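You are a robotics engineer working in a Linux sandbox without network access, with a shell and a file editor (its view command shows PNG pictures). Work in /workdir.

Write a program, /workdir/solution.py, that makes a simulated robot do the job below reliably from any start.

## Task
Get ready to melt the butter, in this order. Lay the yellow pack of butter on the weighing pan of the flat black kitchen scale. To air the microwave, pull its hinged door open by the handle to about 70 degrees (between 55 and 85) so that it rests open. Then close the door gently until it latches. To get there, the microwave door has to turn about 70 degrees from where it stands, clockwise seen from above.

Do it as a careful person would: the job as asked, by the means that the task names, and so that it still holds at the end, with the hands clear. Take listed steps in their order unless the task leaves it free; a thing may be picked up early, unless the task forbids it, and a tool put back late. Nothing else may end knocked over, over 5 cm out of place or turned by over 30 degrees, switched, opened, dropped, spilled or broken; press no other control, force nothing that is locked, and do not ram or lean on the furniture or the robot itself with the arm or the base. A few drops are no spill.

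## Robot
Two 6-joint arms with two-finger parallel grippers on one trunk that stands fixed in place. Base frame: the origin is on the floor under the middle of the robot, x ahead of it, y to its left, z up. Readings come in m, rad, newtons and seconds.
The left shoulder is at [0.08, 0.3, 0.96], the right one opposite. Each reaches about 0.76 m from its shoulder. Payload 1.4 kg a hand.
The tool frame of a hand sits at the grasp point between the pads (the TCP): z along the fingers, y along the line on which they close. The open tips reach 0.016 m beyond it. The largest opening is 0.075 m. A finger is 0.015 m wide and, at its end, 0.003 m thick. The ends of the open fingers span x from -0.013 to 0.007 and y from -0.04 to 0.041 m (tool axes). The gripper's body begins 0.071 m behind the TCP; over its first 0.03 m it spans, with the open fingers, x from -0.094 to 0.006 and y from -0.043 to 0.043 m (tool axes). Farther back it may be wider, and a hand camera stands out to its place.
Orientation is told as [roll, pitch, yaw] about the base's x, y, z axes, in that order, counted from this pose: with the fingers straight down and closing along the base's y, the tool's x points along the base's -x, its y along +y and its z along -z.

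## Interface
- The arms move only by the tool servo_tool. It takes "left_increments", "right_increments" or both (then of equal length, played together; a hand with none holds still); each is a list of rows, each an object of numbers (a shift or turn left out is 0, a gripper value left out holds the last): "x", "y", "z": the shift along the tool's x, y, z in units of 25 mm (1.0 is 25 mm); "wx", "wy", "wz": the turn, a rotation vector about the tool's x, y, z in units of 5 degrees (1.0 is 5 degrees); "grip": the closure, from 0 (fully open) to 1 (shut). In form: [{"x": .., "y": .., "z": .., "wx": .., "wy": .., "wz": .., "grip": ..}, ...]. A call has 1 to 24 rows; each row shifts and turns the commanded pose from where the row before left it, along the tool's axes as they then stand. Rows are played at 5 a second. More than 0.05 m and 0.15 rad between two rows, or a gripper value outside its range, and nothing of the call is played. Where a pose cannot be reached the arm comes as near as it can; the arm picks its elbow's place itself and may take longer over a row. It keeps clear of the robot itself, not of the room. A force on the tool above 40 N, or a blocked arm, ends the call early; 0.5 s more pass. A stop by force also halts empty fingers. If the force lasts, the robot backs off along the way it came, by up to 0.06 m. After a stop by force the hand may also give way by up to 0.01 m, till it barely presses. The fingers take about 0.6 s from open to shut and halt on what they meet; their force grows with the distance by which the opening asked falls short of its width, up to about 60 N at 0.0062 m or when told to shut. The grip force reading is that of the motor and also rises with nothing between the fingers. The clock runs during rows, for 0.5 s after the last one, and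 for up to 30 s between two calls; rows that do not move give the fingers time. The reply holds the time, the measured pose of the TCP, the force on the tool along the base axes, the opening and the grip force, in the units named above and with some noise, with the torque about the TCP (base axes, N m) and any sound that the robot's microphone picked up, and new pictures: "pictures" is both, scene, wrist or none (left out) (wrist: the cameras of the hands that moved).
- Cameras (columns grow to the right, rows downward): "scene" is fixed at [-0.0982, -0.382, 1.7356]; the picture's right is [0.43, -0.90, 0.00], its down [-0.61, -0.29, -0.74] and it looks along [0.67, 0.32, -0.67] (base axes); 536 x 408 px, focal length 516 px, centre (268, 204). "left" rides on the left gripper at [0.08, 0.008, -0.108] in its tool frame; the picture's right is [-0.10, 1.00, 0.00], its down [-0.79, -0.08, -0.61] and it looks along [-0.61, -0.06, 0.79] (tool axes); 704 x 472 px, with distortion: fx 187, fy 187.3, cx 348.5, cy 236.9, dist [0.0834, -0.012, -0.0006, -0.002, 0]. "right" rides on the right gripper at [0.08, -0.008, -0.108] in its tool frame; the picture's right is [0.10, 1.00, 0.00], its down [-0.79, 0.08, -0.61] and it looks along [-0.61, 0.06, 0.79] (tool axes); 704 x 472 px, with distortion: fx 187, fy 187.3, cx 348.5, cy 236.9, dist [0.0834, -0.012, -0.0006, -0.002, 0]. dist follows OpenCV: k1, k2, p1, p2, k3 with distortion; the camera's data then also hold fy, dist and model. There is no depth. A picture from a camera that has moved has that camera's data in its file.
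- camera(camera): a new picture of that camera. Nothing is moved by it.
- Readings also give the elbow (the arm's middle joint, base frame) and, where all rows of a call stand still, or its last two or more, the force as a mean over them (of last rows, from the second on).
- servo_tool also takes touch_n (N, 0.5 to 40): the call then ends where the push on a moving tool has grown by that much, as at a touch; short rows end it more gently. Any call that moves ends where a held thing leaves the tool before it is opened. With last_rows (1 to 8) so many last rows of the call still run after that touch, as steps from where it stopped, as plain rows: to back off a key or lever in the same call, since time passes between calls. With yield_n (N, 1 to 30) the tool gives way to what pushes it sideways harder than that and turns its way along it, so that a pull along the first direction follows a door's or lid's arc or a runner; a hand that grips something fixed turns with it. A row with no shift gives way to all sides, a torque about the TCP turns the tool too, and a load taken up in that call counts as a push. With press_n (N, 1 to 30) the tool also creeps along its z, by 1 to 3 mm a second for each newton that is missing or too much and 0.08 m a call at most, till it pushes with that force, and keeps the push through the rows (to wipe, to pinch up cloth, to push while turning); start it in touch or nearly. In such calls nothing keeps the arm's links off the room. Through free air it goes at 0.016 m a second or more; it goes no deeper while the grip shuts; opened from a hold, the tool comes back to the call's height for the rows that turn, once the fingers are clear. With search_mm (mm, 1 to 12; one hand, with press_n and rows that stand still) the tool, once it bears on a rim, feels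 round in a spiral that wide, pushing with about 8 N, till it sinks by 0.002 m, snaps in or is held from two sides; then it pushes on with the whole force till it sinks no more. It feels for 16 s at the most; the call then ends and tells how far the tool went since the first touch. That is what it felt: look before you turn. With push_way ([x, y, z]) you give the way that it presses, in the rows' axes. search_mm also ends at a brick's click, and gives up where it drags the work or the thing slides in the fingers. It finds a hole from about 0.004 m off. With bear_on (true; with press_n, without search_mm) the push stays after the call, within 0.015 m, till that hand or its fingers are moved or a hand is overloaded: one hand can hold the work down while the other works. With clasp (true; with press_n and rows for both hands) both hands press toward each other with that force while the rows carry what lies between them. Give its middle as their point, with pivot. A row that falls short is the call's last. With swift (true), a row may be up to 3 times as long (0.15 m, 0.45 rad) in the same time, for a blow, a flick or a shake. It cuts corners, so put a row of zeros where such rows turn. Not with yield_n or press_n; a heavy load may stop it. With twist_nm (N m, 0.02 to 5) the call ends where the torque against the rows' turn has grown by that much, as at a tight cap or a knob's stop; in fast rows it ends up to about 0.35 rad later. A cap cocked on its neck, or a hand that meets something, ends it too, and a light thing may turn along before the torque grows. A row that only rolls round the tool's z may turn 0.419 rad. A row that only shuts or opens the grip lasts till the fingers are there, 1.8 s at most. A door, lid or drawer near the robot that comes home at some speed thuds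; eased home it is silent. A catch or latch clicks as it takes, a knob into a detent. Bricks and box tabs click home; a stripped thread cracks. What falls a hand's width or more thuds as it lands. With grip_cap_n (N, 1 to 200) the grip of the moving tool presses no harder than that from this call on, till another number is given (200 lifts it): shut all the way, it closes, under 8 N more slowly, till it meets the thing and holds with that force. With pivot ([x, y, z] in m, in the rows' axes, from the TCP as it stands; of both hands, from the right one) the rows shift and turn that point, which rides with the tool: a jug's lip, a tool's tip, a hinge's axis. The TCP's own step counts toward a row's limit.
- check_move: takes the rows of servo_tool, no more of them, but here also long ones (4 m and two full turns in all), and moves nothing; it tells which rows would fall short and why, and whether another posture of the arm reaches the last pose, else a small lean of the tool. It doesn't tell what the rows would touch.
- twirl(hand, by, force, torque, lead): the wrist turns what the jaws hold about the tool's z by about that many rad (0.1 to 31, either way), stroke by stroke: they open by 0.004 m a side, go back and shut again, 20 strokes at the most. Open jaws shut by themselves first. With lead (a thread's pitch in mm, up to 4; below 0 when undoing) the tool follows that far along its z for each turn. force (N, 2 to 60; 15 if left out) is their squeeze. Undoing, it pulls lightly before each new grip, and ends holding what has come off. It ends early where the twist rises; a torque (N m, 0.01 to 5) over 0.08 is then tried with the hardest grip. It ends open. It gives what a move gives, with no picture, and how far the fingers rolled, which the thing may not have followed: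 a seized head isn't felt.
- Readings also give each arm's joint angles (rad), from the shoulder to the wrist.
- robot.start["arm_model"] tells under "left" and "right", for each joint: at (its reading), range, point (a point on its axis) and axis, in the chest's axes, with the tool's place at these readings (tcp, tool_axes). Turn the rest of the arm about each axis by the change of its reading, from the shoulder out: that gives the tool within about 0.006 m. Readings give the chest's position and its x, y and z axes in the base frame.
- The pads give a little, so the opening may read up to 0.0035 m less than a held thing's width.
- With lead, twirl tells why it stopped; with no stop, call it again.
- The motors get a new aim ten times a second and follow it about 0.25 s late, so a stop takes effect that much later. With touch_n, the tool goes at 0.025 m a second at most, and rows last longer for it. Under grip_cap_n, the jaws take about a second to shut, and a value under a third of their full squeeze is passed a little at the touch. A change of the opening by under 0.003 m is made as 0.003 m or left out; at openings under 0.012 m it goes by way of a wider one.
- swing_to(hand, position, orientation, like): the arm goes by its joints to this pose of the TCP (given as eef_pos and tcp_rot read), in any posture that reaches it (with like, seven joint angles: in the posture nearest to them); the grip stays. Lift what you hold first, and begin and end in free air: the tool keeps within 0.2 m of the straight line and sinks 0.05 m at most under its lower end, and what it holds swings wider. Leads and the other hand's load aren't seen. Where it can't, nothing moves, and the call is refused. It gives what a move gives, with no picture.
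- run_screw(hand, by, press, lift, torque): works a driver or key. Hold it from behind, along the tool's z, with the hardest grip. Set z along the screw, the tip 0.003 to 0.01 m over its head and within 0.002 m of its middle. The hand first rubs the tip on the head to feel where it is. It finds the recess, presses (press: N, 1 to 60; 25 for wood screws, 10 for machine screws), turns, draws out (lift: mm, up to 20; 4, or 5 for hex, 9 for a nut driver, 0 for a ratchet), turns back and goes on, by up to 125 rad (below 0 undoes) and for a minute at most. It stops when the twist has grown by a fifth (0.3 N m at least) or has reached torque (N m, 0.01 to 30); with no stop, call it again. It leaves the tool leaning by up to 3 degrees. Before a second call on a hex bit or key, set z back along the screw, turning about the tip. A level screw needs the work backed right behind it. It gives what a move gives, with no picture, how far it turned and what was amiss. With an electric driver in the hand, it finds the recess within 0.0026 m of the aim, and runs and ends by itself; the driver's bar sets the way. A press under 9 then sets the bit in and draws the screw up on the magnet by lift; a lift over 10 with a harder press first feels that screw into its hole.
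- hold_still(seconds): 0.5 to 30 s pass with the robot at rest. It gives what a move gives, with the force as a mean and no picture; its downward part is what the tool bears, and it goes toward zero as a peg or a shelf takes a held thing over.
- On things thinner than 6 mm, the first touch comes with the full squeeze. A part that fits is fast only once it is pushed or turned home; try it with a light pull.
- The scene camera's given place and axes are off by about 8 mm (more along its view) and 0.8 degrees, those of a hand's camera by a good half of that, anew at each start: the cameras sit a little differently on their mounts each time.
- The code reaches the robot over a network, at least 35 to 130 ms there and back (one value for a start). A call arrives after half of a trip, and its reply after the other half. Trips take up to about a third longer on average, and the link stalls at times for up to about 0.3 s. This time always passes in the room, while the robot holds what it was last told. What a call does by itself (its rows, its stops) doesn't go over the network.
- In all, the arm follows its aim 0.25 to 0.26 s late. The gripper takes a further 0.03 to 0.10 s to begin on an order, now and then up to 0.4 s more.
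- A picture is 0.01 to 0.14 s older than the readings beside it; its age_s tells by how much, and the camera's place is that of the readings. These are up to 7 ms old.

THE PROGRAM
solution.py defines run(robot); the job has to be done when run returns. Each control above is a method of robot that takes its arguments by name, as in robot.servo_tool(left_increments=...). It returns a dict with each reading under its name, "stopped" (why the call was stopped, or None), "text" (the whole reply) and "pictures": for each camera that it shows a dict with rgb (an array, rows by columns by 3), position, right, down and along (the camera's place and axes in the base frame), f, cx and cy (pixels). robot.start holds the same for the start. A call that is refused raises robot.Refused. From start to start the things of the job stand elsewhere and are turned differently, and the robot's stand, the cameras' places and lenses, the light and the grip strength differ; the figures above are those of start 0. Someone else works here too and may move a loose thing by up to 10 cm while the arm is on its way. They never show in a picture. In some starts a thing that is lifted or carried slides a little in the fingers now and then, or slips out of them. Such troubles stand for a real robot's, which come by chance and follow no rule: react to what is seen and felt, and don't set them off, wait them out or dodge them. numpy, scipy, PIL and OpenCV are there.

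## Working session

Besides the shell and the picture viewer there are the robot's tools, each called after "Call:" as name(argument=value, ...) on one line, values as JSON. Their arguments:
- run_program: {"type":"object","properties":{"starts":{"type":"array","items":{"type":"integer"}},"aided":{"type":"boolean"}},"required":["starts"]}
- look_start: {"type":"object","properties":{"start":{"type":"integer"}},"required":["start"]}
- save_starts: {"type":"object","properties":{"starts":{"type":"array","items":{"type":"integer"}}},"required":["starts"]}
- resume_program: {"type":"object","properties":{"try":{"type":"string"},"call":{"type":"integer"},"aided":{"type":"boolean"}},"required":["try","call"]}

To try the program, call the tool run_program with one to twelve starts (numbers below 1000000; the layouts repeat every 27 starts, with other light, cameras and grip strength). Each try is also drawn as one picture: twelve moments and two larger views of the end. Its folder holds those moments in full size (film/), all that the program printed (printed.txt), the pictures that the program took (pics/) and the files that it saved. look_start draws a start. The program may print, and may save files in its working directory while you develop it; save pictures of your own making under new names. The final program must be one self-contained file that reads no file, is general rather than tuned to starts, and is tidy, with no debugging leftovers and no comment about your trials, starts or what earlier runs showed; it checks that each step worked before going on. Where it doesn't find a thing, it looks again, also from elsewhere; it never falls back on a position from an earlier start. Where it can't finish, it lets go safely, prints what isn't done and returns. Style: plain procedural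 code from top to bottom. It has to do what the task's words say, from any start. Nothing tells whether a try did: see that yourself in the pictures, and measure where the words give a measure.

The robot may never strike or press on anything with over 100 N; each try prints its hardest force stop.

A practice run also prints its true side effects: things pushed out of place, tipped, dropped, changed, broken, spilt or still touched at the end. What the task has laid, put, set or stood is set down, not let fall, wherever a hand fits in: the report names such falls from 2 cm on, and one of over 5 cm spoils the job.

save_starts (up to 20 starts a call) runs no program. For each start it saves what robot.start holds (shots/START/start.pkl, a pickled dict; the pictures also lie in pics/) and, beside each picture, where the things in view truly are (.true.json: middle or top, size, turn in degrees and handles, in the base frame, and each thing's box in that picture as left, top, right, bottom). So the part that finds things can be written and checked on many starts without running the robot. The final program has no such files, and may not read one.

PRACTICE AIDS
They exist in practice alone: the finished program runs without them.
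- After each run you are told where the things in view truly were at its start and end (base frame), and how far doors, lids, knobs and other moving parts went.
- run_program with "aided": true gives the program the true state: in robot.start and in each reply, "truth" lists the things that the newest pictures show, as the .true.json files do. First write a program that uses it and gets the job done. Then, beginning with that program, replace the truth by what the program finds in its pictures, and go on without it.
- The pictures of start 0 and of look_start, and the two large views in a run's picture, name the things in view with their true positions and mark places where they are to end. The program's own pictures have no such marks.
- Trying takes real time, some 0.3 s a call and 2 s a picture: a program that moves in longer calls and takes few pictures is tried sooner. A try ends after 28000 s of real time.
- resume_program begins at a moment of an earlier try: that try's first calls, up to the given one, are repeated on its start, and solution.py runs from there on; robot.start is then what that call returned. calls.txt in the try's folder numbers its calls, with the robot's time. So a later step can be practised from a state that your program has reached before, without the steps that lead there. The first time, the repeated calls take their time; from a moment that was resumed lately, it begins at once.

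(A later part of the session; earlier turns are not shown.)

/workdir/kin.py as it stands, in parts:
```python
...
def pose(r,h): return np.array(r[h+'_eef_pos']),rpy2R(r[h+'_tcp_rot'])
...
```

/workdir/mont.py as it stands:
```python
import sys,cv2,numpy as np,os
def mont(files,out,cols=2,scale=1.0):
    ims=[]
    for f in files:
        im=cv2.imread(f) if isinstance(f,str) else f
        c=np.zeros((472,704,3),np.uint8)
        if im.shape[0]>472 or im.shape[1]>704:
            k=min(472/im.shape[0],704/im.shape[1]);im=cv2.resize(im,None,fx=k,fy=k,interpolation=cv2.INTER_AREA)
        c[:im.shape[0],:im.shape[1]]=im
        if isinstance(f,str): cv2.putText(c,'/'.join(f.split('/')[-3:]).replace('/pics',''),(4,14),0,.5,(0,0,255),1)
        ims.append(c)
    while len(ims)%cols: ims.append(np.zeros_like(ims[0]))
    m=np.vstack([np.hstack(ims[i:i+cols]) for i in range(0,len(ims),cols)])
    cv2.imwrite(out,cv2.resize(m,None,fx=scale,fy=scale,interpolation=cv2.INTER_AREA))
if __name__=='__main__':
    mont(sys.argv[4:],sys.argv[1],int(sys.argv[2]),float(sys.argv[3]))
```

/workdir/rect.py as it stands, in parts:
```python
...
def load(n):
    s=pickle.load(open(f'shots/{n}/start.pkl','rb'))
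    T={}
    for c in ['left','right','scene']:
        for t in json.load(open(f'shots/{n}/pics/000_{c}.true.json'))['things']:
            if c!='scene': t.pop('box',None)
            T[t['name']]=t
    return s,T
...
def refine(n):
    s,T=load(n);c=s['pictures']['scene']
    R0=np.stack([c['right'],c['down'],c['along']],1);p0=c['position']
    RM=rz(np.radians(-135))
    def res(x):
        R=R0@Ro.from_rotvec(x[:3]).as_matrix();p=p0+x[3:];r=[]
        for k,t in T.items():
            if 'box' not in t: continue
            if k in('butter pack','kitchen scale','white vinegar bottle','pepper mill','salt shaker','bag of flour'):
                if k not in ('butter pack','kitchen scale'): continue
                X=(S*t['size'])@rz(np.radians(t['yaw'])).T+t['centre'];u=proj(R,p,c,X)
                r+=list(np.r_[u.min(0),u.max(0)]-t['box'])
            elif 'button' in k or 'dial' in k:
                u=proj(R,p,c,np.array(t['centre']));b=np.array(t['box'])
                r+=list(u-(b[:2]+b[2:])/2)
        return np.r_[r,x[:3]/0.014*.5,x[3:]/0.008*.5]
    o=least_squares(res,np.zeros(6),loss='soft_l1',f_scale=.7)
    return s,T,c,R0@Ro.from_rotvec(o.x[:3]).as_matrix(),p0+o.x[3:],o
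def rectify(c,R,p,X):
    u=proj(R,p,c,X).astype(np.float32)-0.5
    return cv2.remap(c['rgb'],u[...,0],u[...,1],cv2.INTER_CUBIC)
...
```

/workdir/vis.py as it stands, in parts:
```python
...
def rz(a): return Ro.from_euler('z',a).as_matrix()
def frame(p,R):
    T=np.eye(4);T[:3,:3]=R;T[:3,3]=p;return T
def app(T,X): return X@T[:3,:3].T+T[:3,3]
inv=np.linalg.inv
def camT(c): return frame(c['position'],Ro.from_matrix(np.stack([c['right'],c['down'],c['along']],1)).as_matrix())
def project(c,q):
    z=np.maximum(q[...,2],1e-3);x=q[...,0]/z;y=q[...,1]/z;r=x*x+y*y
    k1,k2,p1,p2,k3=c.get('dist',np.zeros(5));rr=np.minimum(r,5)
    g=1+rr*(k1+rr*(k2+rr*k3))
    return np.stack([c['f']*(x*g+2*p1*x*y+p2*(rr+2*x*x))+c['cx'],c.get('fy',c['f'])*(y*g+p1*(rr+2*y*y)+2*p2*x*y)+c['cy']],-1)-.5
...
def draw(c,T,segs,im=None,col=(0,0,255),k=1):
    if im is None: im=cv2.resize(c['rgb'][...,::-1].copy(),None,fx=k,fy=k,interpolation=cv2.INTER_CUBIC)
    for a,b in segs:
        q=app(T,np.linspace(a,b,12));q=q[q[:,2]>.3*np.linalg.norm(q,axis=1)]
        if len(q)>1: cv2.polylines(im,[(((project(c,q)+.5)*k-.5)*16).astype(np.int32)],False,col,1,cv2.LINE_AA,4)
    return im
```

View /workdir/tmp/a.png

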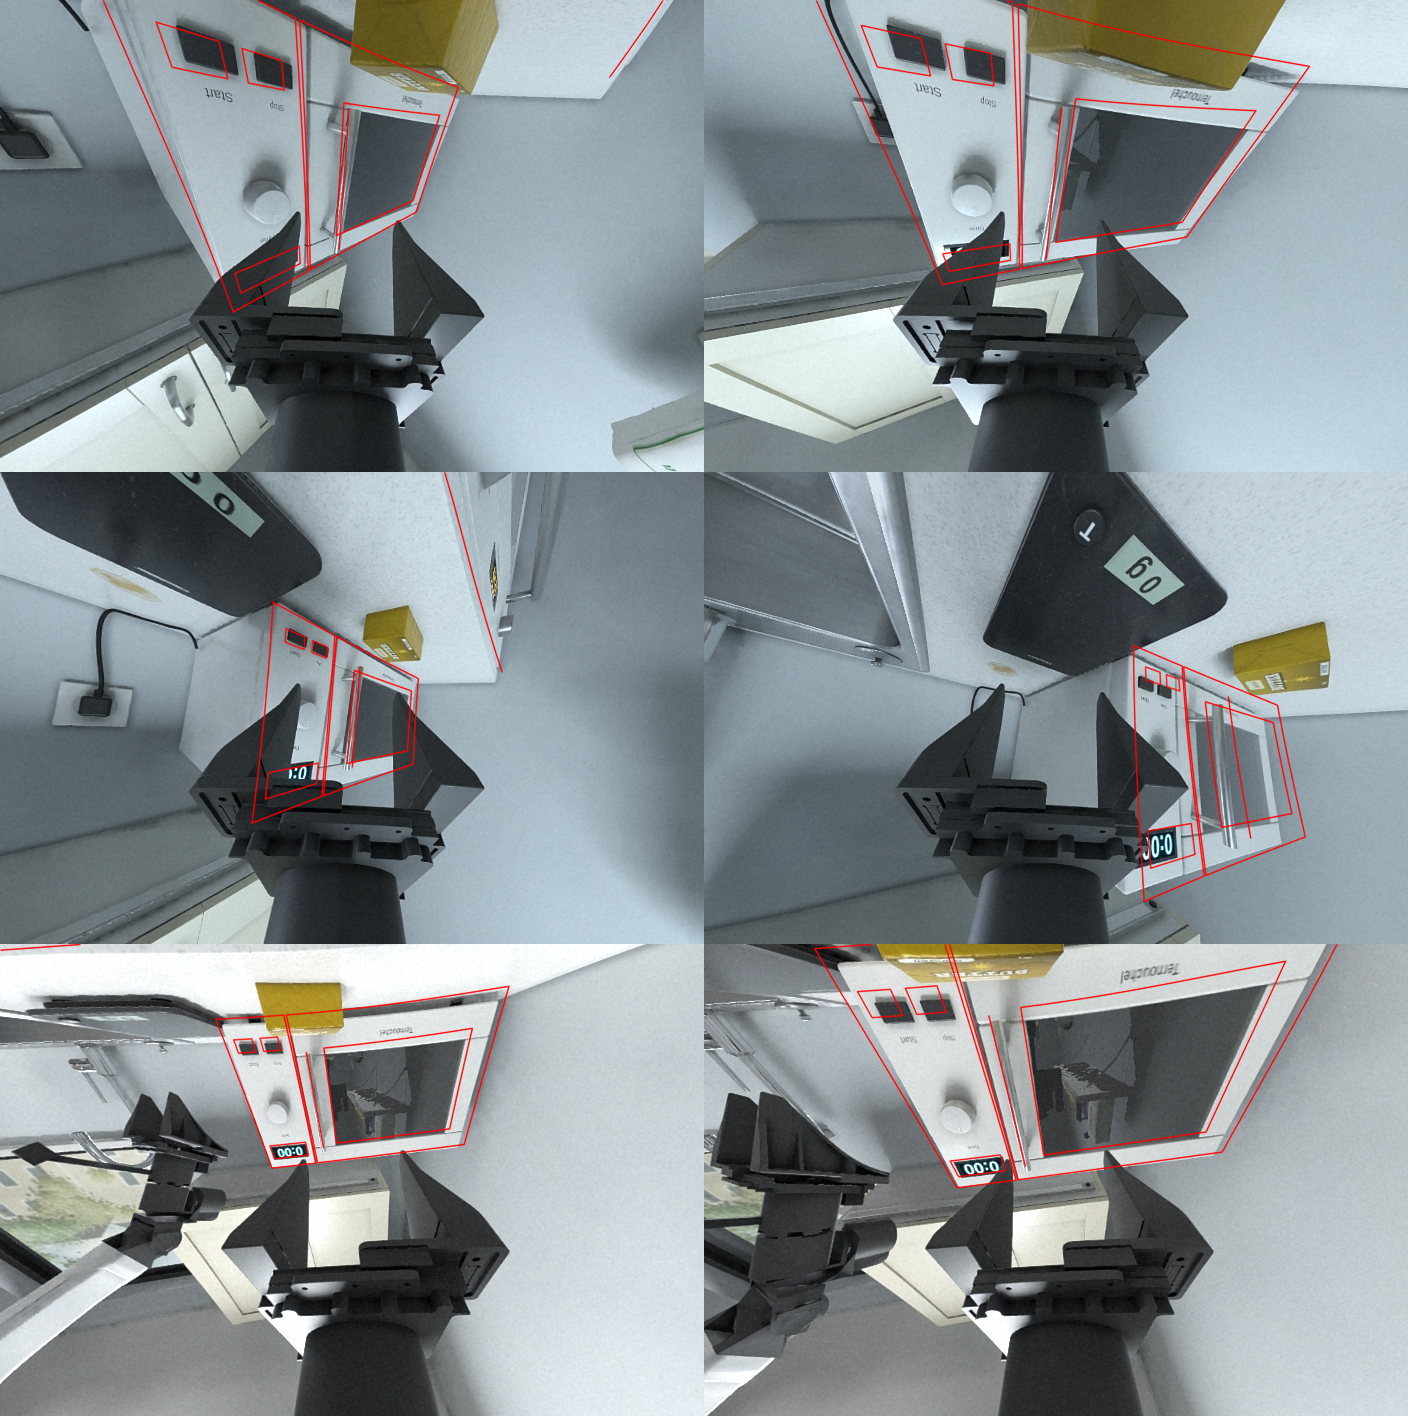

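```bash
cd /workdir && cat >> vis.py <<'E'

def twist(x): return frame(x[:3],Ro.from_rotvec(x[3:6]).as_matrix())
def untw(T): return np.r_[T[:3,3],Ro.from_matrix(T[:3,:3]).as_rotvec()]
def outline(P,step,closed=True,sign=1):
    """samples (n,3,3): point, point ahead, point on dark side; for polygon with dark inside"""
    P=np.array(P,float);c=P.mean(0);out=[]
    for a,b in zip(P,np.roll(P,-1,0)):
        out.append(edge(a,b,sign*(c-(a+b)/2),step))
    return np.concatenate(out)
def edge(a,b,dark,step,n=None):
    a=np.array(a,float);b=np.array(b,float);dark=np.array(dark,float);L=np.linalg.norm(b-a);n=n or max(2,int(round(L/step)))
    X=a+((np.arange(n)+1)/(n+1))[:,None]*(b-a)
    return np.stack([X,X+(b-a)/L*1e-3,X+dark/np.linalg.norm(dark)*1e-3],1)
def panel(x0,x1,z0,z1,y,step): return outline([[x0,y,z0],[x1,y,z0],[x1,y,z1],[x0,y,z1]],step)
def loggray(c): return np.log(c['rgb'].astype(np.float32).mean(2)+20)
def normals(c,Q):
    u=project(c,Q);t=u[:,1]-u[:,0];t/=np.linalg.norm(t,axis=1,keepdims=True)+1e-12
    n=np.stack([-t[:,1],t[:,0]],1);n*=np.sign(((u[:,2]-u[:,0])*n).sum(1))[:,None]
    return u[:,0],t,n
def search(img,u,t,n,rng):
    s=np.arange(-rng-1,rng+1.01,.5)
    P=u[:,None,None]+s[None,:,None,None]*n[:,None,None]+np.array([-1,0,1])[None,None,:,None]*t[:,None,None]
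    v=map_coordinates(img,[P[...,1],P[...,0]],order=1,mode='nearest').mean(2)
    g=v[:,:-4]-v[:,4:];s=s[2:-2]
    k=np.argmax(g*np.exp(-.5*(s/rng)**2),1);i=np.arange(len(u))
    k=np.clip(k,1,len(s)-2)
    for _ in range(2): k=np.clip(k+np.argmax(np.stack([g[i,k-1],g[i,k],g[i,k+1]],1),1)-1,1,len(s)-2)
    a,b,d=g[i,k-1],g[i,k],g[i,k+1]
    return s[k]+.5*np.clip(.5*(a-d)/np.minimum(a-2*b+d,-1e-6),-1,1),b
def hidden(c,side):
    m=np.zeros(c['rgb'].shape[:2],np.uint8)
    P=np.array([[296,207],[305,210],[300,303],[388,325],[388,218],[402,215],[490,312],[450,365],[450,395],[412,430],[412,472],[258,472],[258,420],[222,390],[184,318],[215,265]])
    if side=='left': P=np.stack([700-P[:,0],P[:,1]],1)
    cv2.fillPoly(m,[P],1);return cv2.dilate(m,np.ones((15,15)))>0
def usable(c,Q,u,hid):
    h,w=hid.shape;ok=(Q[:,0,2]>.4*np.linalg.norm(Q[:,0],axis=1))&(u[:,0]>3)&(u[:,0]<w-4)&(u[:,1]>3)&(u[:,1]<h-4)
    ok[ok]=~hid[u[ok,1].round().astype(int),u[ok,0].round().astype(int)]
    return ok
def fit(c,img,hid,fn,sig,coarse=True,x0=None):
    sig=np.array(sig);d=len(sig);rng=np.random.default_rng(0)
    x0=np.zeros(d) if x0 is None else x0
    def jac(x):
        Q=fn(x);return Q,np.stack([(fn(x+1e-5*e)[:,0]-Q[:,0])/1e-5 for e in np.eye(d)])
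    starts=[x0]
    if coarse:
        Q,J=jac(x0);u,t,n=normals(c,Q);ok=usable(c,Q,u,hid);Q,J,n=Q[ok],J[:,ok],n[ok]
        X=rng.normal(size=(3000,d))*sig
        for it,bl in enumerate((6,4,3,2)):
            b=cv2.GaussianBlur(img,(0,0),bl);gx=cv2.Sobel(b,-1,1,0)/8*bl;gy=cv2.Sobel(b,-1,0,1)/8*bl
            k=~hid/(np.hypot(gx,gy)+.1);gx*=k;gy*=k
            U=project(c,Q[:,0]+np.einsum('kd,dnj->knj',X,J)).astype(np.float32)
            sc=-(cv2.remap(gx.astype(np.float32),U[...,0],U[...,1],1)*n[:,0]+cv2.remap(gy.astype(np.float32),U[...,0],U[...,1],1)*n[:,1]).mean(1)-.004*((X/sig)**2).sum(1)
            X=X[np.argsort(-sc)[:60]]
            if it<3: X=np.concatenate([X,np.repeat(X,25,0)+rng.normal(size=(1500,d))*sig*.35*.6**it])
        starts+=list(x0+X[:3])
    best=None
    for x in starts:
        for r in (8,5,4,3,2,2):
            Q,J=jac(x);u,t,n=normals(c,Q);ok=usable(c,Q,u,hid)
            off,g=search(img,u,t,n,r);good=ok&(g>.1)
            A=np.stack([((project(c,Q[:,0]+1e-5*j)-u)*n).sum(1)/1e-5 for j in J],1)
            dx=np.zeros(d)
            for _ in range(5):
                w=good/(1+((off-A@dx)/(r/4))**2)/1.5**2
                H=A.T@(A*w[:,None])+np.diag(sig**-2.)
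                dx=np.linalg.solve(H,A.T@(w*off)-x/sig**2)
            x=x+dx
        inl=good&(np.abs(off-A@dx)<1)
        s=inl.sum()-.5*((x/sig)**2).sum()
        if best is None or s>best[0]: best=(s,x,inl,ok,np.linalg.inv(H),u+n*off[:,None])
    return best[1:]
E
cat > t2.py <<'E'
from vis import *
from kin import *
from mont import mont
import time
np.set_printoptions(precision=1,suppress=True,linewidth=200)
M=frame([.9443,-.006,0],rz(np.radians(-135)))
E=np.concatenate([panel(.041,.317,.97,1.153,0,.012),panel(.39,.473,1.142,1.175,0,.008),panel(.3945,.4245,.95,.968,-.003,.006),panel(.4385,.4685,.95,.968,-.003,.006),edge([.372,0,.923],[.372,0,1.199],[1,0,0],.012),edge([.375,0,.923],[.375,0,1.199],[-1,0,0],.012),edge([-.07,-.198,.91],[.9,-.198,.91],[0,-1,-1],.02)])
L=pickle.load(open('runs/003_start0/log.pkl','rb'));ims=[]
for h,p,R,r in L:
    if h not in r['pictures']: continue
    c=r['pictures'][h];T=frame(*pose(r,h));C=inv(T)@camT(c)
    W=frame([-.044,0,-.1665],np.eye(3))
    fn=lambda x: app(inv(T@W@twist(x)@inv(W)@C)@M,E)
    t=time.time()
    x,inl,ok,cov,u=fit(c,loggray(c),hidden(c,h),fn,[.012]*3+[.05]*3)
    D=W@twist(x)@inv(W)
    print(h,inl.sum(),ok.sum(),'wrist',x[:3]*1000,'rot',np.degrees(x[3:]),'tcp',D[:3,3]*1000,'sd',np.sqrt(np.diag(cov))[:3]*1000,np.degrees(np.sqrt(np.diag(cov))[3:]),'q',np.array(r[h+'_joint angles']),'%.2f'%(time.time()-t))
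    im=c['rgb'][...,::-1].copy();up=project(c,fn(x)[:,0])
    for a,i in zip(up[ok],inl[ok]): cv2.circle(im,tuple(a.round().astype(int)),1,(0,255,0) if i else (0,0,255),-1)
    ims.append(im[:330])
print(untw(C))
mont(ims[2:],'tmp/a.png',3,.8)
E
python3 t2.py
```

```text
right 22 24 wrist [-0.3 -0.3 -0.3] rot [ 1.2  1.  -2.6] tcp [ 2.6 -6.  -1.2] sd [11.  11.  11.3] [2.1 2.2 1.5] q [0.2 0.  0.  1.6 1.5 1.6 0.2] 0.16
right 90 109 wrist [ 0.6  9.6 -8.5] rot [ 1.3  0.6 -3.2] tcp [ 2.3  3.2 -9.1] sd [6.4 3.7 2.8] [0.6 0.9 0.3] q [0.1 0.2 0.  1.2 1.3 1.6 0.1] 0.46
right 113 139 wrist [-1.4  9.3 -6.7] rot [ 1.5  1.1 -2.9] tcp [ 1.6  2.6 -7.7] sd [3.2 1.9 1.1] [0.3 0.5 0.3] q [ 0.2 -0.   0.   1.8  0.5  1.7  0.1] 0.44
right 110 143 wrist [ 2.9  4.9 -2.8] rot [ 0.9  0.4 -3.1] tcp [ 3.9  0.1 -3.1] sd [1.1 1.1 0.8] [0.2 0.2 0.2] q [ 0.2  0.1  0.   2.2 -0.6  1.8  0. ] 0.36
right 127 144 wrist [ 1.7  7.2 -8.1] rot [ 1.4  0.5 -3.5] tcp [ 3.   0.6 -8.6] sd [2.5 1.3 0.9] [0.2 0.5 0.2] q [ 0.4  0.4  0.   1.9 -0.7  2.4  0. ] 0.35
right 98 123 wrist [ 2.6 10.  -5.4] rot [ 1.2  0.9 -2.8] tcp [ 5.   4.3 -6.2] sd [0.8 0.9 0.5] [0.2 0.2 0.1] q [ 0.2  0.4  0.   2.  -0.7  1.8 -0. ] 0.30
right 74 95 wrist [-1.5  8.9 -0.7] rot [ 0.8  1.  -3. ] tcp [ 1.3  4.2 -1.5] sd [0.8 0.8 0.4] [0.2 0.2 0.1] q [ 0.1  0.5  0.   1.3  0.6  1.3 -0.3] 0.26
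right 109 139 wrist [-2.   9.7 -6.4] rot [ 1.6  1.1 -3. ] tcp [ 1.   2.8 -7.4] sd [3.2 2.1 1. ] [0.4 0.5 0.3] q [0.2 0.  0.  1.8 0.5 1.7 0.1] 0.33
right 121 143 wrist [ 2.9 10.2 -1.1] rot [ 1.   0.1 -3.5] tcp [ 3.   4.7 -1.2] sd [1.5 1.1 1.9] [0.2 0.3 0.1] q [-0.3  0.2  0.   1.6  0.7  1.6  0.1] 0.43
left 169 184 wrist [-2.  -1.3 -9.4] rot [-0.5  1.4 -1.1] tcp [  2.1  -0.8 -10.5] sd [2.1 3.5 1.2] [0.4 0.3 0.1] q [ 0.6  0.2  0.   2.  -0.5  1.4 -0. ] 0.40
left 133 153 wrist [ 1.8 -2.4 -7.7] rot [-0.4  1.3 -1.1] tcp [ 5.6 -2.  -8.8] sd [3.  1.7 0.8] [0.2 0.5 0.1] q [ 0.6  0.7  0.   1.4 -0.5  1.5 -0. ] 0.33
[ 0.1  0.  -0.1 -0.5 -0.5  1.6]
```

View /workdir/tmp/a.png

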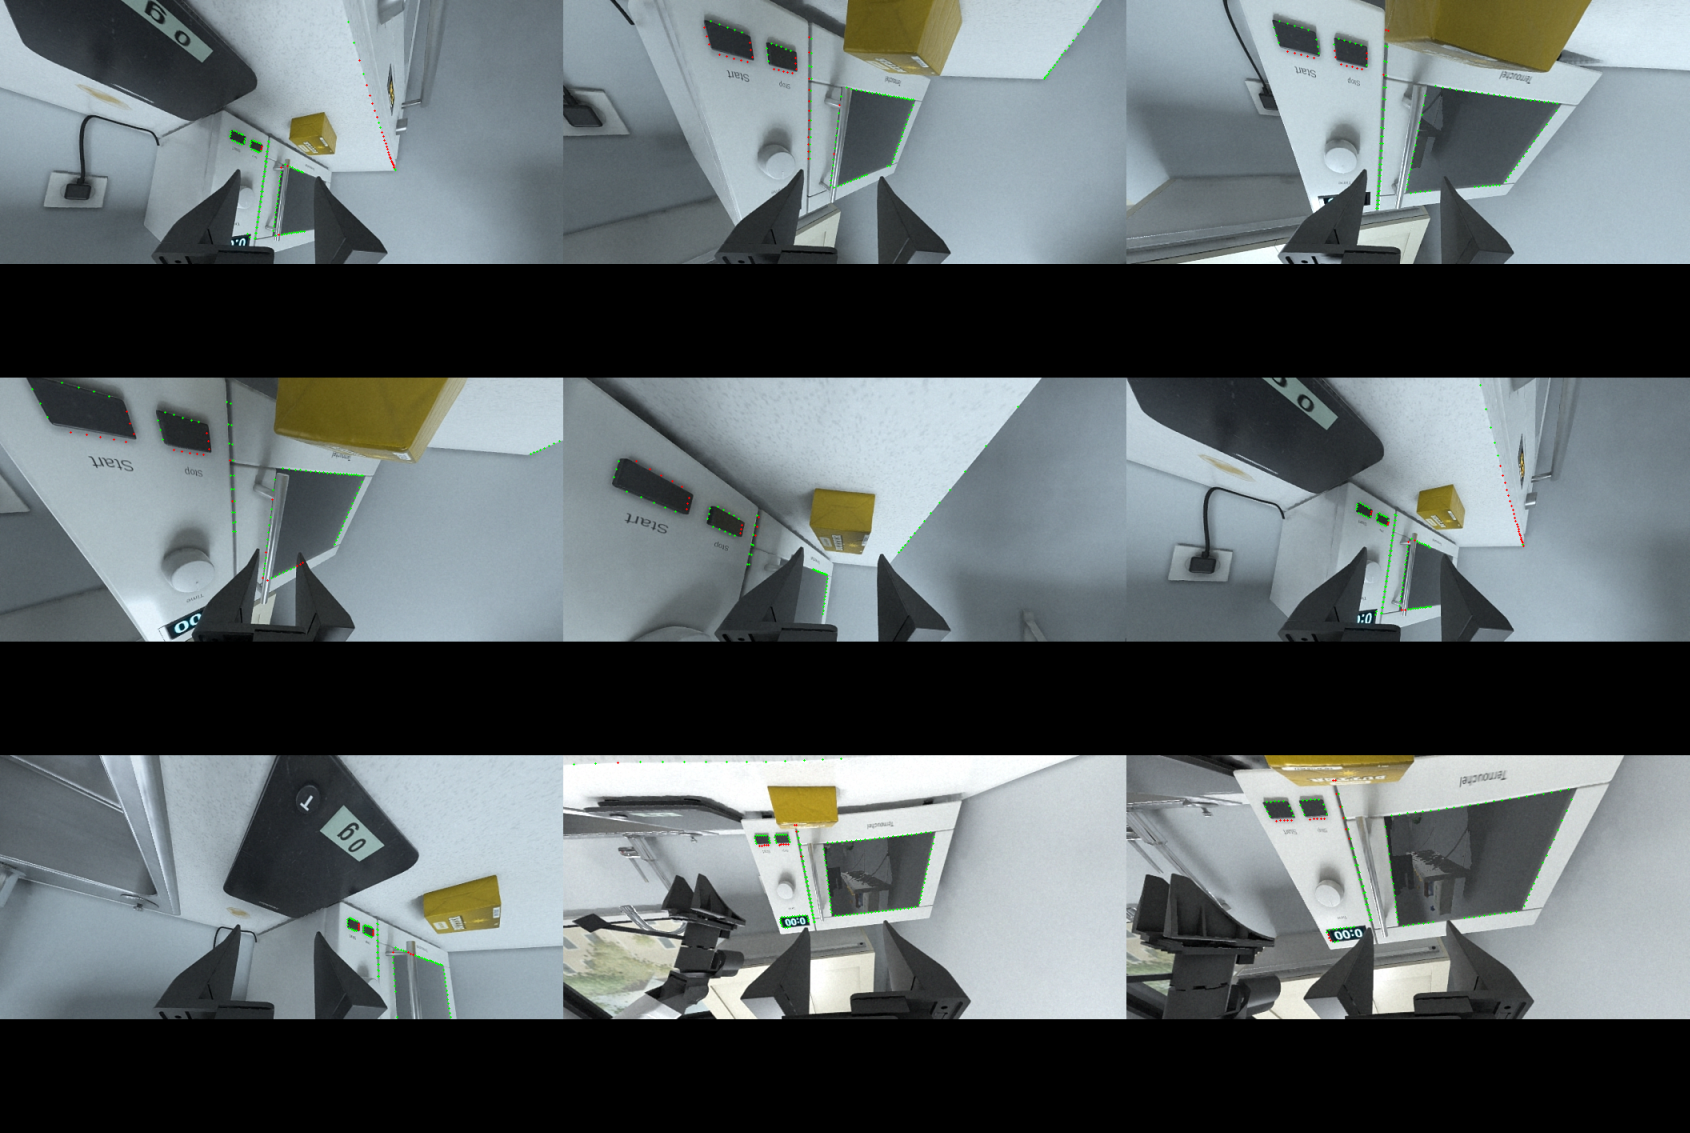

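```bash
cd /workdir && cat > t3.py <<'E'
from vis import *
from kin import *
import rect as RC, itertools
L=pickle.load(open('runs/003_start0/log.pkl','rb'))
def box(lo,hi):
    C=np.array(list(itertools.product(*zip(lo,hi))));return [(a,b) for a,b in itertools.combinations(C,2) if (a!=b).sum()==1]
segs=box([-.094,-.043,-.101],[.006,.043,-.071])+box([-.013,-.04,0],[.007,.041,.016])+box([.07,-.018,-.118],[.09,.002,-.098])+box([-.074,-.03,-.2],[-.014,.03,-.101])
ims=[]
DR=twist(np.r_[.003,.004,-.002,np.radians([1.1,.5,-3.3])]);DL=twist(np.r_[.003,-.001,-.009,np.radians([-.45,1.35,-1.1])])
h,p,R,r=L[-2];c=r['pictures']['left'];T=frame(*pose(r,'left'));C=inv(T)@camT(c)
ims.append(draw(c,inv(T@DL@C)@frame(*pose(r,'right'))@DR,segs,k=3)[350:1050,:800])
c=r['pictures']['scene']
ims.append(draw(c,inv(camT(c))@frame(*pose(r,'right'))@DR,segs,k=3)[500:1200,400:1300])
cv2.imwrite('tmp/a.png',np.hstack(ims))
RM=rz(np.radians(-135));F=[];G=[]
for n in range(40):
    s,T=RC.load(n);c=s['pictures']['scene'];R=np.stack([c['right'],c['down'],c['along']],1);p=c['position']
    pv=np.array(T['microwave door']['pivot']);pv[2]=0
    if n in (3,8,9,4,6,19,13,25):
        X,Y=np.meshgrid(np.arange(-.1,.3,.002),np.arange(-.3,-1.1,-.002))
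        im=RC.rectify(c,R,p,np.stack([X,Y,0*X+1.21],-1)@RM.T+pv).copy()
        for x in(0,.1,.2): cv2.line(im,(int((x+.1)/.002),0),(int((x+.1)/.002),400),(255,0,0))
        for y in(-.4,-.5): cv2.line(im,(0,int((-.3-y)/.002)),(200,int((-.3-y)/.002)),(255,0,0))
        F.append(im)
cv2.imwrite('tmp/b.png',np.hstack(F)[...,::-1])
E
python3 t3.py
```

```text
(no output)
```

View /workdir/tmp/a.png

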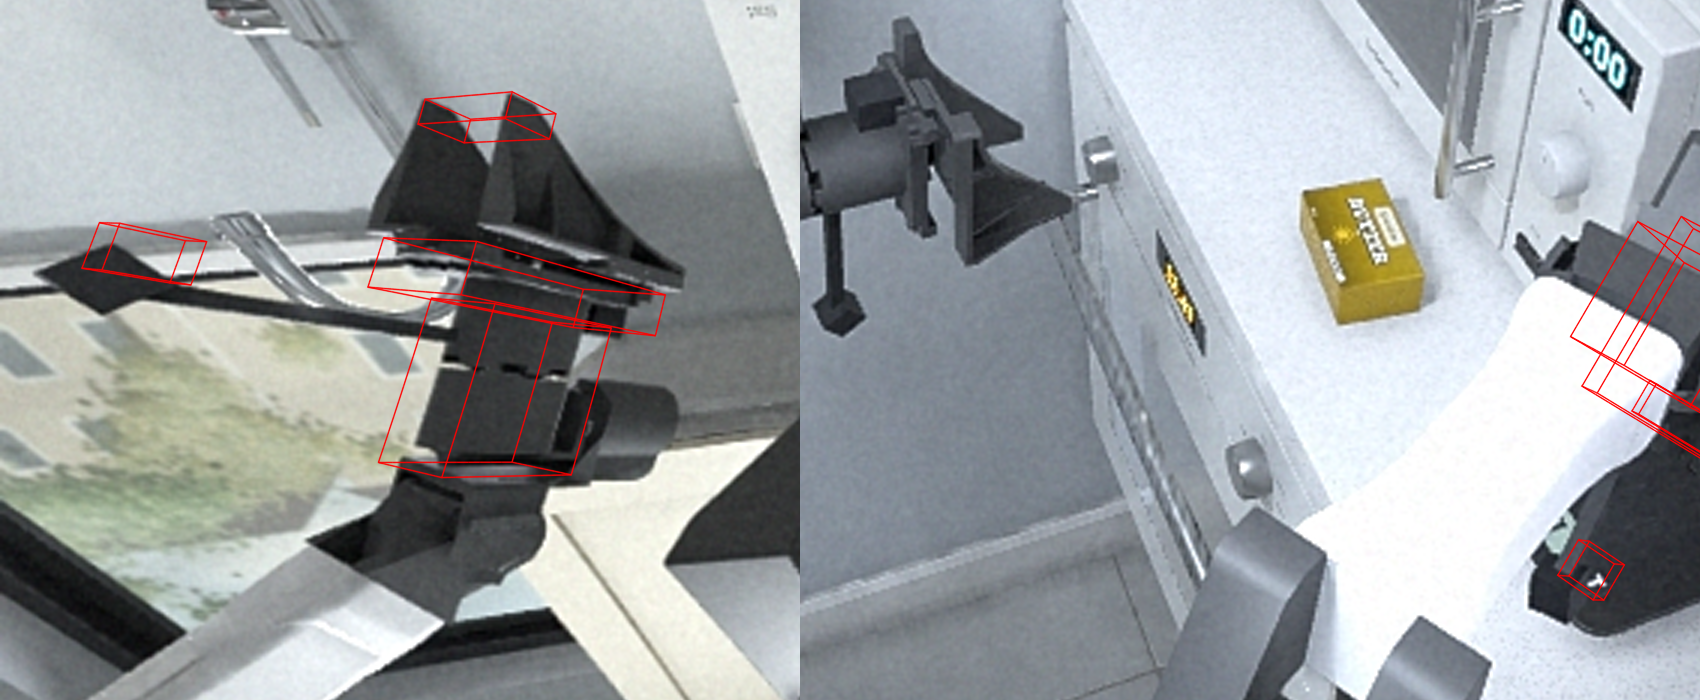

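View /workdir/tmp/b.png

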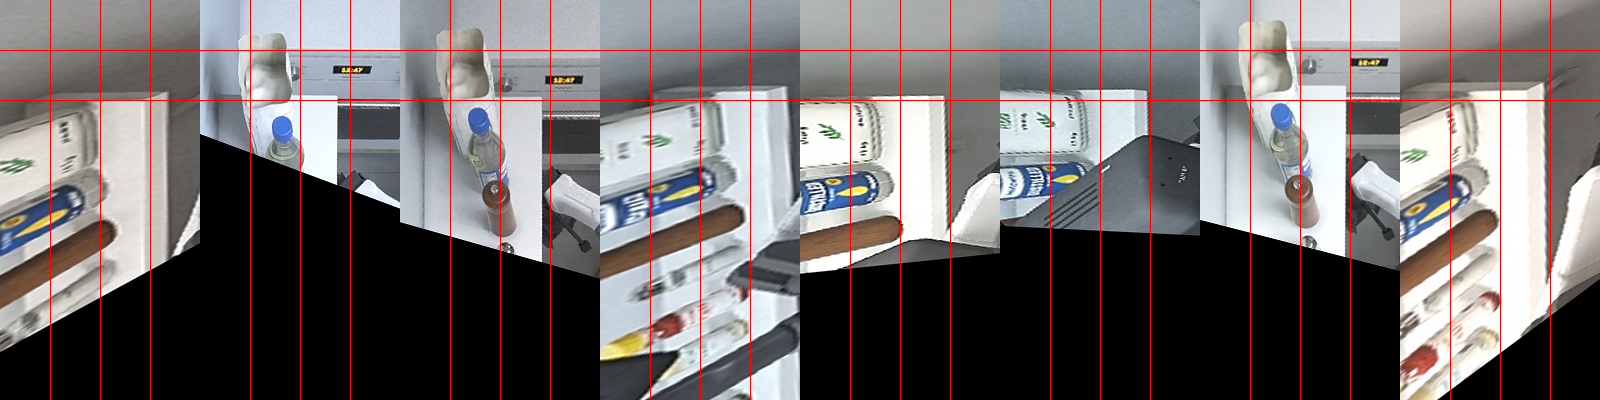

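```bash
cd /workdir && cat > t4.py <<'E'
from vis import *
from kin import *
ims=[]
for h in('left','right'):
    A=[]
    for n in range(40):
        s=pickle.load(open(f'shots/{n}/start.pkl','rb'));A.append(s['pictures'][h]['rgb'].astype(np.float32)/np.mean(s['pictures'][h]['rgb'])*140)
    for a in (np.median(A,0),A[1]):
        ims.append(cv2.resize(np.clip(a,0,255).astype(np.uint8)[190:400,170:530,::-1],None,fx=2.2,fy=2.2,interpolation=cv2.INTER_CUBIC))
    Cs=[]
    for n in range(40):
        s=pickle.load(open(f'shots/{n}/start.pkl','rb'));Cs.append(untw(inv(frame(*pose(s,h)))@camT(s['pictures'][h])))
    print(np.mean(Cs,0),np.std(Cs,0))
cv2.imwrite('tmp/a.png',np.vstack([np.hstack(ims[:2]),np.hstack(ims[2:])]))
E
python3 t4.py
```

```text
[ 0.07967748  0.00777263 -0.10804902 -0.49619384 -0.54751633  1.60144936] [0.00048788 0.00047316 0.00018948 0.00093209 0.00121851 0.00114132]
[ 0.07984513 -0.00792735 -0.10795062 -0.53327367 -0.48395614  1.41547516] [0.00039444 0.00030465 0.0002701  0.00092205 0.00138152 0.00113511]
```

View /workdir/tmp/a.png

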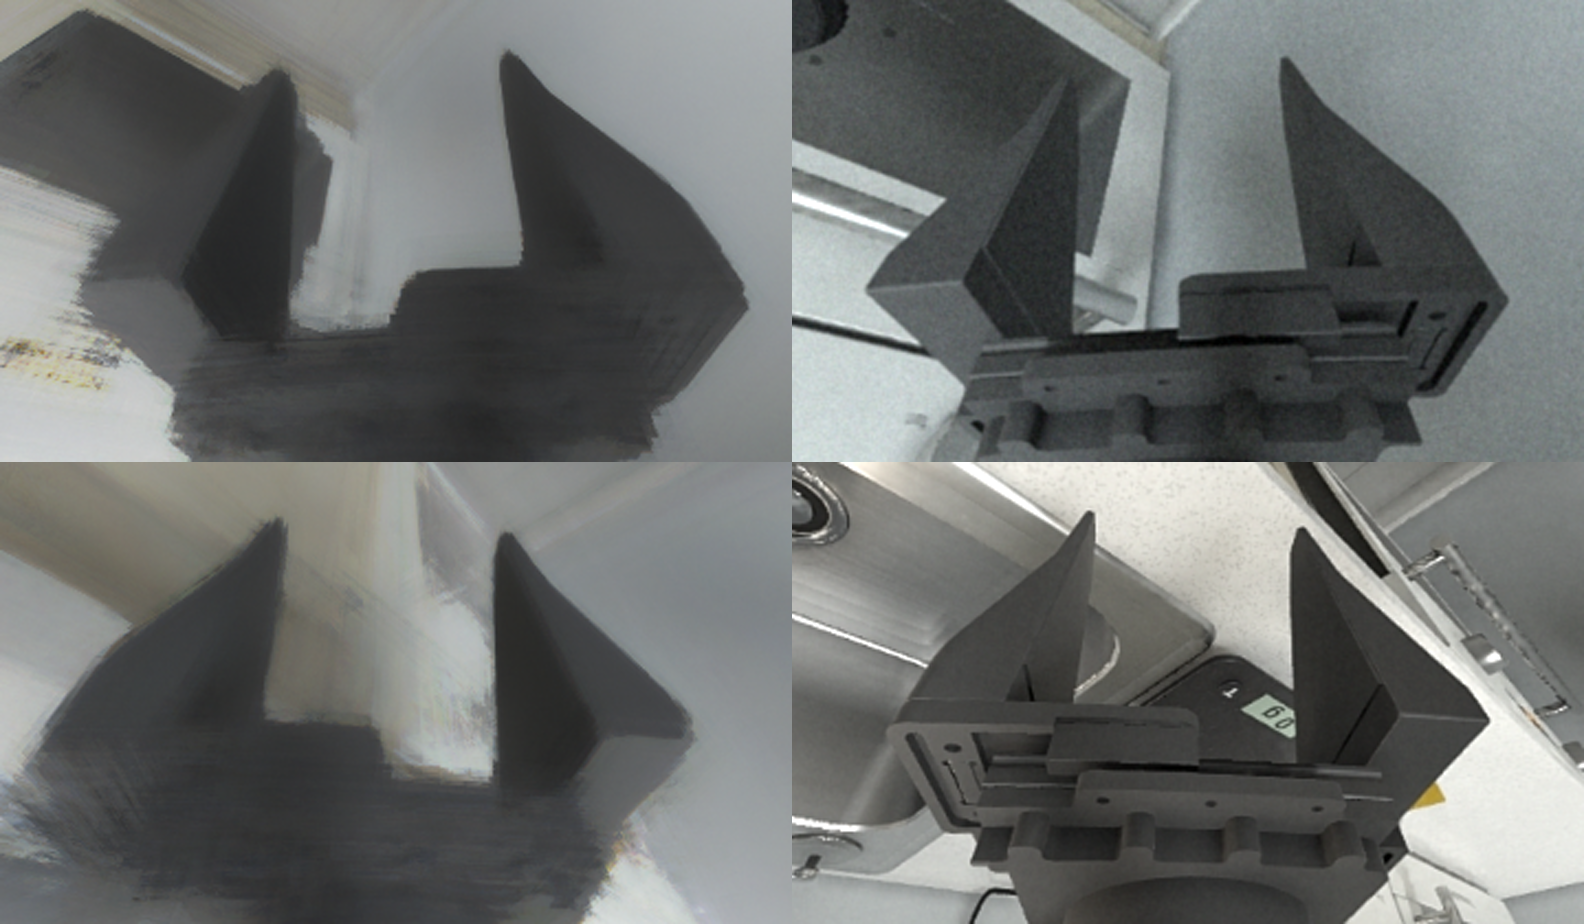

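```bash
cd /workdir && cat > t5.py <<'E'
from vis import *
from kin import *
np.set_printoptions(precision=4,suppress=True,linewidth=200)
D=[]
for n in range(40):
    s=pickle.load(open(f'shots/{n}/start.pkl','rb'))
    for h in('right','left'): D.append((h,s['pictures'][h]))
C0={'left':twist(np.array([.08,.008,-.108,-0.49619,-0.54752,1.60145])),'right':twist(np.array([.08,-.008,-.108,-0.53327,-0.48396,1.41548]))}
c=D[0][1]
def back(px,ax,val):
    K=np.array([[187,0,348.5],[0,187.3,236.9],[0,0,1]])
    d=np.r_[cv2.undistortPoints(np.array([[px]],float),K,c['dist'])[0,0],1];d=C0['right'][:3,:3]@d;p=C0['right'][:3,3]
    return p+d*(val-p[ax])/d[ax]
P=np.array([[back((299,228),1,-.0375),back((290,300),1,-.0375)],[back((394.5,238),1,.0375),back((395,325),1,.0375)],[back((280,233),0,.004),back((226,272),0,.004)],[back((419,244),0,.004),back((477,299),0,.004)]])
dk=np.array([[0,-1,0],[0,1,0],[0,1,0],[0,-1,0.]])
print(P)
hid=np.zeros((472,704),bool)
for it in range(4):
    O=[];X=[];N=[]
    for h,c in D:
        m=np.array([1,1 if h=='right' else -1,1])
        E=np.concatenate([edge(a*m,b*m,k*m,0,20) for (a,b),k in zip(P,dk)])
        fn=lambda x: app(inv(C0[h]@twist(x)),E)
        x,inl,ok,cov,u=fit(c,loggray(c),hid,fn,[.003]*3+[.005]*3,coarse=False)
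        X.append(x);N.append(inl.sum())
        u0,t,n=normals(c,fn(x*0));off=((u-u0)*n).sum(1);off[~inl]=np.nan;O.append(off)
    O=np.nanmean(O,0).reshape(4,20);X=np.array(X)
    print(np.round(O[:,::3],1),'\n',X[::2].mean(0),X[1::2].mean(0),X.std(0),np.abs(X).max(0),np.sort(N)[:12])
    for i in range(4):
        k=np.polyfit((np.arange(20)+1)/21,O[i],1)
        for j in(0,1):
            Q=app(inv(C0['right']),edge(P[i,0],P[i,1],dk[i],0,20));_,t,n=normals(c,Q)
            px=project(c,app(inv(C0['right']),P[i,j]))+.5+n[-j]*np.polyval(k,j)
            P[i,j]=back(px,*((1,P[i,j,1]) if i<2 else (0,.004)))
print(P.tolist(),P)
print(back((484,316),0,.004),back((190,318),0,.004),back((297.7,214),1,-.0375),back((401,222),1,.0385))
E
python3 t5.py | tail -32
```

```text
[[ 0.7  0.9  0.9  0.7  0.6  0.6  0.1]
 [-0.8 -0.9 -0.9 -0.6 -0.4 -0.  -0.6]
 [-1.4 -1.7 -1.7 -1.5 -1.4 -1.2 -1. ]
 [ 0.8  0.8  0.9  0.5  0.8  0.4  0.1]] 
 [ 0.0005  0.0003 -0.0005  0.0002 -0.0001 -0.001 ] [-0.0004  0.0009 -0.0002 -0.0005 -0.0003 -0.    ] [0.0026 0.0025 0.0036 0.0008 0.0009 0.0014] [0.0079 0.0064 0.0074 0.0023 0.0024 0.0055] [17 19 26 27 30 36 41 41 41 44 45 45]
[[-0.7 -0.1 -0.5 -0.1 -0.3 -0.4 -0.7]
 [-0.  -0.2 -0.4  0.   0.3  0.6  0.7]
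 [-0.7 -0.6 -0.5 -0.5 -0.4 -0.5 -0.4]
 [-0.4 -0.3 -0.3 -0.5  0.1 -0.5 -0.4]] 
 [-0.0002  0.0001 -0.0004 -0.0001 -0.0002 -0.0005] [-0.      0.0006 -0.     -0.0002 -0.0002 -0.0002] [0.0026 0.0026 0.0037 0.0008 0.0009 0.0014] [0.0073 0.0068 0.0075 0.0021 0.0023 0.0049] [10 30 35 38 41 46 47 47 48 48 48 49]
[[-0.3 -0.3 -0.2  0.2 -0.2 -0.8 -0.7]
 [ 0.1 -0.1 -0.2 -0.1 -0.1  0.1 -0. ]
 [-0.1  0.   0.1  0.  -0.  -0.  -0. ]
 [-0.1  0.   0.1  0.   0.4  0.   0.1]] 
 [-0.0003 -0.0001 -0.0004  0.0002 -0.     -0.0002] [-0.0002  0.0001  0.0001  0.0001 -0.0003  0.    ] [0.0026 0.0026 0.0038 0.0008 0.001  0.0015] [0.0073 0.0071 0.0076 0.0022 0.0027 0.0047] [21 31 33 37 41 42 46 46 47 48 48 49]
[[-0.  -0.3 -0.1  0.5 -0.5 -0.3 -1.1]
 [ 0.  -0.2 -0.3 -0.1 -0.1  0.  -0. ]
 [-0.1 -0.   0.   0.  -0.  -0.  -0. ]
 [-0.1  0.   0.   0.   0.2 -0.1  0.1]] 
 [-0.0003 -0.0001 -0.0003  0.0002  0.0001  0.0001] [-0.0003  0.      0.0002  0.0001 -0.0003 -0.0001] [0.0026 0.0026 0.0038 0.0008 0.001  0.0015] [0.0073 0.0072 0.0078 0.0023 0.0029 0.0042] [20 29 32 33 35 45 46 48 48 48 48 48]
[[[-0.004122406972728296, -0.0375, 0.007406236113689513], [-0.04325194326944813, -0.03749999999999999, -0.027520467490950953]], [[-0.010949295062233758, 0.0375, 0.01320084113767879], [-0.04681808051634505, 0.0375, -0.03995924710873816]], [[0.0040000000000000036, -0.045935722549071904, -0.008949347171958236], [0.0040000000000000036, -0.06057838695176545, -0.04380082389589551]], [[0.0040000000000000036, 0.04637400661377198, -0.011574821381763647], [0.0040000000000000036, 0.06288958920723065, -0.05123734490637222]]] [[[-0.0041 -0.0375  0.0074]
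  [-0.0433 -0.0375 -0.0275]]

 [[-0.0109  0.0375  0.0132]
  [-0.0468  0.0375 -0.04  ]]

 [[ 0.004  -0.0459 -0.0089]
  [ 0.004  -0.0606 -0.0438]]

 [[ 0.004   0.0464 -0.0116]
  [ 0.004   0.0629 -0.0512]]]
[ 0.004   0.0611 -0.06  ] [ 0.004  -0.0609 -0.0672] [ 0.0069 -0.0375  0.0091] [0.007  0.0385 0.0098]
```

```bash
cd /workdir && cat > t5.py <<'E'
from vis import *
from kin import *
import warnings;warnings.filterwarnings('ignore')
np.set_printoptions(precision=4,suppress=True,linewidth=200)
D=[]
for n in range(40):
    s=pickle.load(open(f'shots/{n}/start.pkl','rb'))
    for h in('right','left'): D.append((h,s['pictures'][h]))
C0={'left':twist(np.array([.08,.008,-.108,-0.49619,-0.54752,1.60145])),'right':twist(np.array([.08,-.008,-.108,-0.53327,-0.48396,1.41548]))}
c=D[0][1]
def back(px,ax,val):
    K=np.array([[187,0,348.5],[0,187.3,236.9],[0,0,1]])
    d=np.r_[cv2.undistortPointsIter(np.array([[px]],float),K,c['dist'],None,None,(3,50,1e-9))[0,0],1];d=C0['right'][:3,:3]@d;p=C0['right'][:3,3]
    return p+d*(val-p[ax])/d[ax]
PX=[[(299.5,224),(290,300)],[(394.5,232),(395,325)],[(292,219),(281,232)],[(281,232),(226,272)],[(226,272),(200,303)],[(406,227),(418,243)],[(418,243),(477,299)]]
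PL=[(1,-.0375),(1,.0375)]+[(0,.004)]*5
dk=np.array([[0,-1,0],[0,1,0],[0,1,0],[0,1,0],[0,1,0],[0,-1,0.],[0,-1,0.]]);NN=[14,14,4,10,6,4,12]
P=np.array([[back(p,*pl) for p in pp] for pp,pl in zip(PX,PL)])
E=np.concatenate([edge(a,b,k,0,n) for (a,b),k,n in zip(P,dk,NN)]);pl=np.repeat(np.arange(7),NN)
hid=np.zeros((472,704),bool);X=np.zeros((80,6))
for it in range(4):
    O=[];N=[];ims=[]
    for i,(h,c) in enumerate(D):
        m=np.array([1,1 if h=='right' else -1,1])
        fn=lambda x: app(inv(C0[h]@twist(x)),E*m)
        x,inl,ok,cov,u=fit(c,loggray(c),hid,fn,[.003]*3+[.005]*3,coarse=it in(0,3),x0=X[i]*(it!=3))
        X[i]=x;N.append(inl.sum())
        u0,t,n=normals(c,fn(x*0));u1=project(c,fn(x)[:,0]);off,g=search(loggray(c),u1,t,n,3);off[g<.15]=np.nan;O.append(off+((u1-u0)*n).sum(1)*0)
        im=c['rgb'][...,::-1].copy()
        for a,k in zip(u1,inl): cv2.circle(im,tuple(a.round().astype(int)),1,(0,255,0) if k else (0,0,255),-1)
        ims.append(im[190:340,170:530])
    O=np.nanmedian(O,0);mx=np.median(X[::2],0)*.5+np.median(X[1::2],0)*.5*[-1,1,1,1,-1,-1]
    print(np.round(O,1),'\n',X[::2].mean(0),X[1::2].mean(0),X.std(0),np.abs(X).max(0),np.sort(N)[::6],len(E))
    mx=X[::2].mean(0)*.5+X[1::2].mean(0)*.5*[-1,1,1,1,-1,-1]
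    u0,t,n=normals(c,app(inv(C0['right']@twist(mx)),E))
    E=E+np.array([back(u+.5+nn*o,*PL[k]) for u,nn,o,k in zip(u0,n,O,pl)])[:,None]-E[:,:1]
for k in range(7): print(k,np.round(E[pl==k,0][:,[0 if k<2 else 1,2]]*1000,1).tolist())
o=np.argsort(N)[:16];cv2.imwrite('tmp/a.png',np.vstack([np.hstack([ims[j] for j in o[i:i+4]]) for i in range(0,16,4)]))
E
python3 t5.py | tail -10
```

```text
[-0. -0. -0. -0. -0. -0. -0. -0. -0. -0. -0. -0. -0. -0. -0. -0. -0.  0. -0. -0. -0.  0.  0. -0.  0.  0.  0.  0.  0.  0.  0.  0.  0.  0.  0.  0.  0. -0.  0.  0.  0.  0.  0.  0.  0.  0.  0.  0.  0.
  0.  0.  0.  0.  0.  0.  0.  0.  0.  0.  0.  0. -0.  0.  0.] 
 [-0.0001 -0.     -0.0006  0.     -0.0001 -0.0003] [-0.0001  0.0001  0.0006 -0.     -0.0001 -0.0002] [0.0026 0.0027 0.0047 0.001  0.001  0.0015] [0.0073 0.0074 0.0088 0.0023 0.0023 0.0041] [35 48 50 51 52 53 53 56 61 63 64 64 64 64] 64
0 [[-6.5, 10.8], [-9.0, 8.0], [-11.4, 5.1], [-13.9, 2.4], [-16.4, -0.4], [-18.5, -3.6], [-20.4, -7.0], [-22.3, -10.2], [-24.1, -13.6], [-26.0, -16.7], [-27.9, -19.9], [-29.7, -23.0], [-31.5, -26.1], [-33.2, -29.3]]
1 [[-8.7, 12.1], [-11.8, 8.8], [-14.8, 5.3], [-18.0, 2.0], [-20.7, -1.9], [-23.3, -5.7], [-25.9, -9.6], [-28.5, -13.5], [-31.0, -17.3], [-33.5, -21.1], [-36.2, -24.9], [-38.6, -28.7], [-41.2, -32.4], [-43.6, -36.2]]
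2 [[-43.5, 5.2], [-44.1, 1.8], [-44.7, -1.5], [-45.3, -4.7]]
3 [[-47.0, -11.5], [-48.4, -14.8], [-49.7, -18.0], [-51.1, -21.3], [-52.5, -24.6], [-53.9, -27.8], [-55.2, -31.1], [-56.6, -34.4], [-57.9, -37.6], [-59.3, -40.9]]
4 [[-61.3, -46.1], [-61.9, -48.3], [-62.3, -50.5], [-62.4, -53.0], [-62.4, -55.5], [-62.4, -58.0]]
5 [[43.1, 5.5], [43.8, 1.7], [44.5, -2.1], [45.1, -5.8]]
6 [[47.2, -12.7], [48.5, -15.9], [49.9, -19.0], [51.2, -22.1], [52.5, -25.3], [53.9, -28.4], [55.2, -31.6], [56.5, -34.7], [57.9, -37.9], [59.2, -41.0], [60.5, -44.1], [61.9, -47.3]]
```

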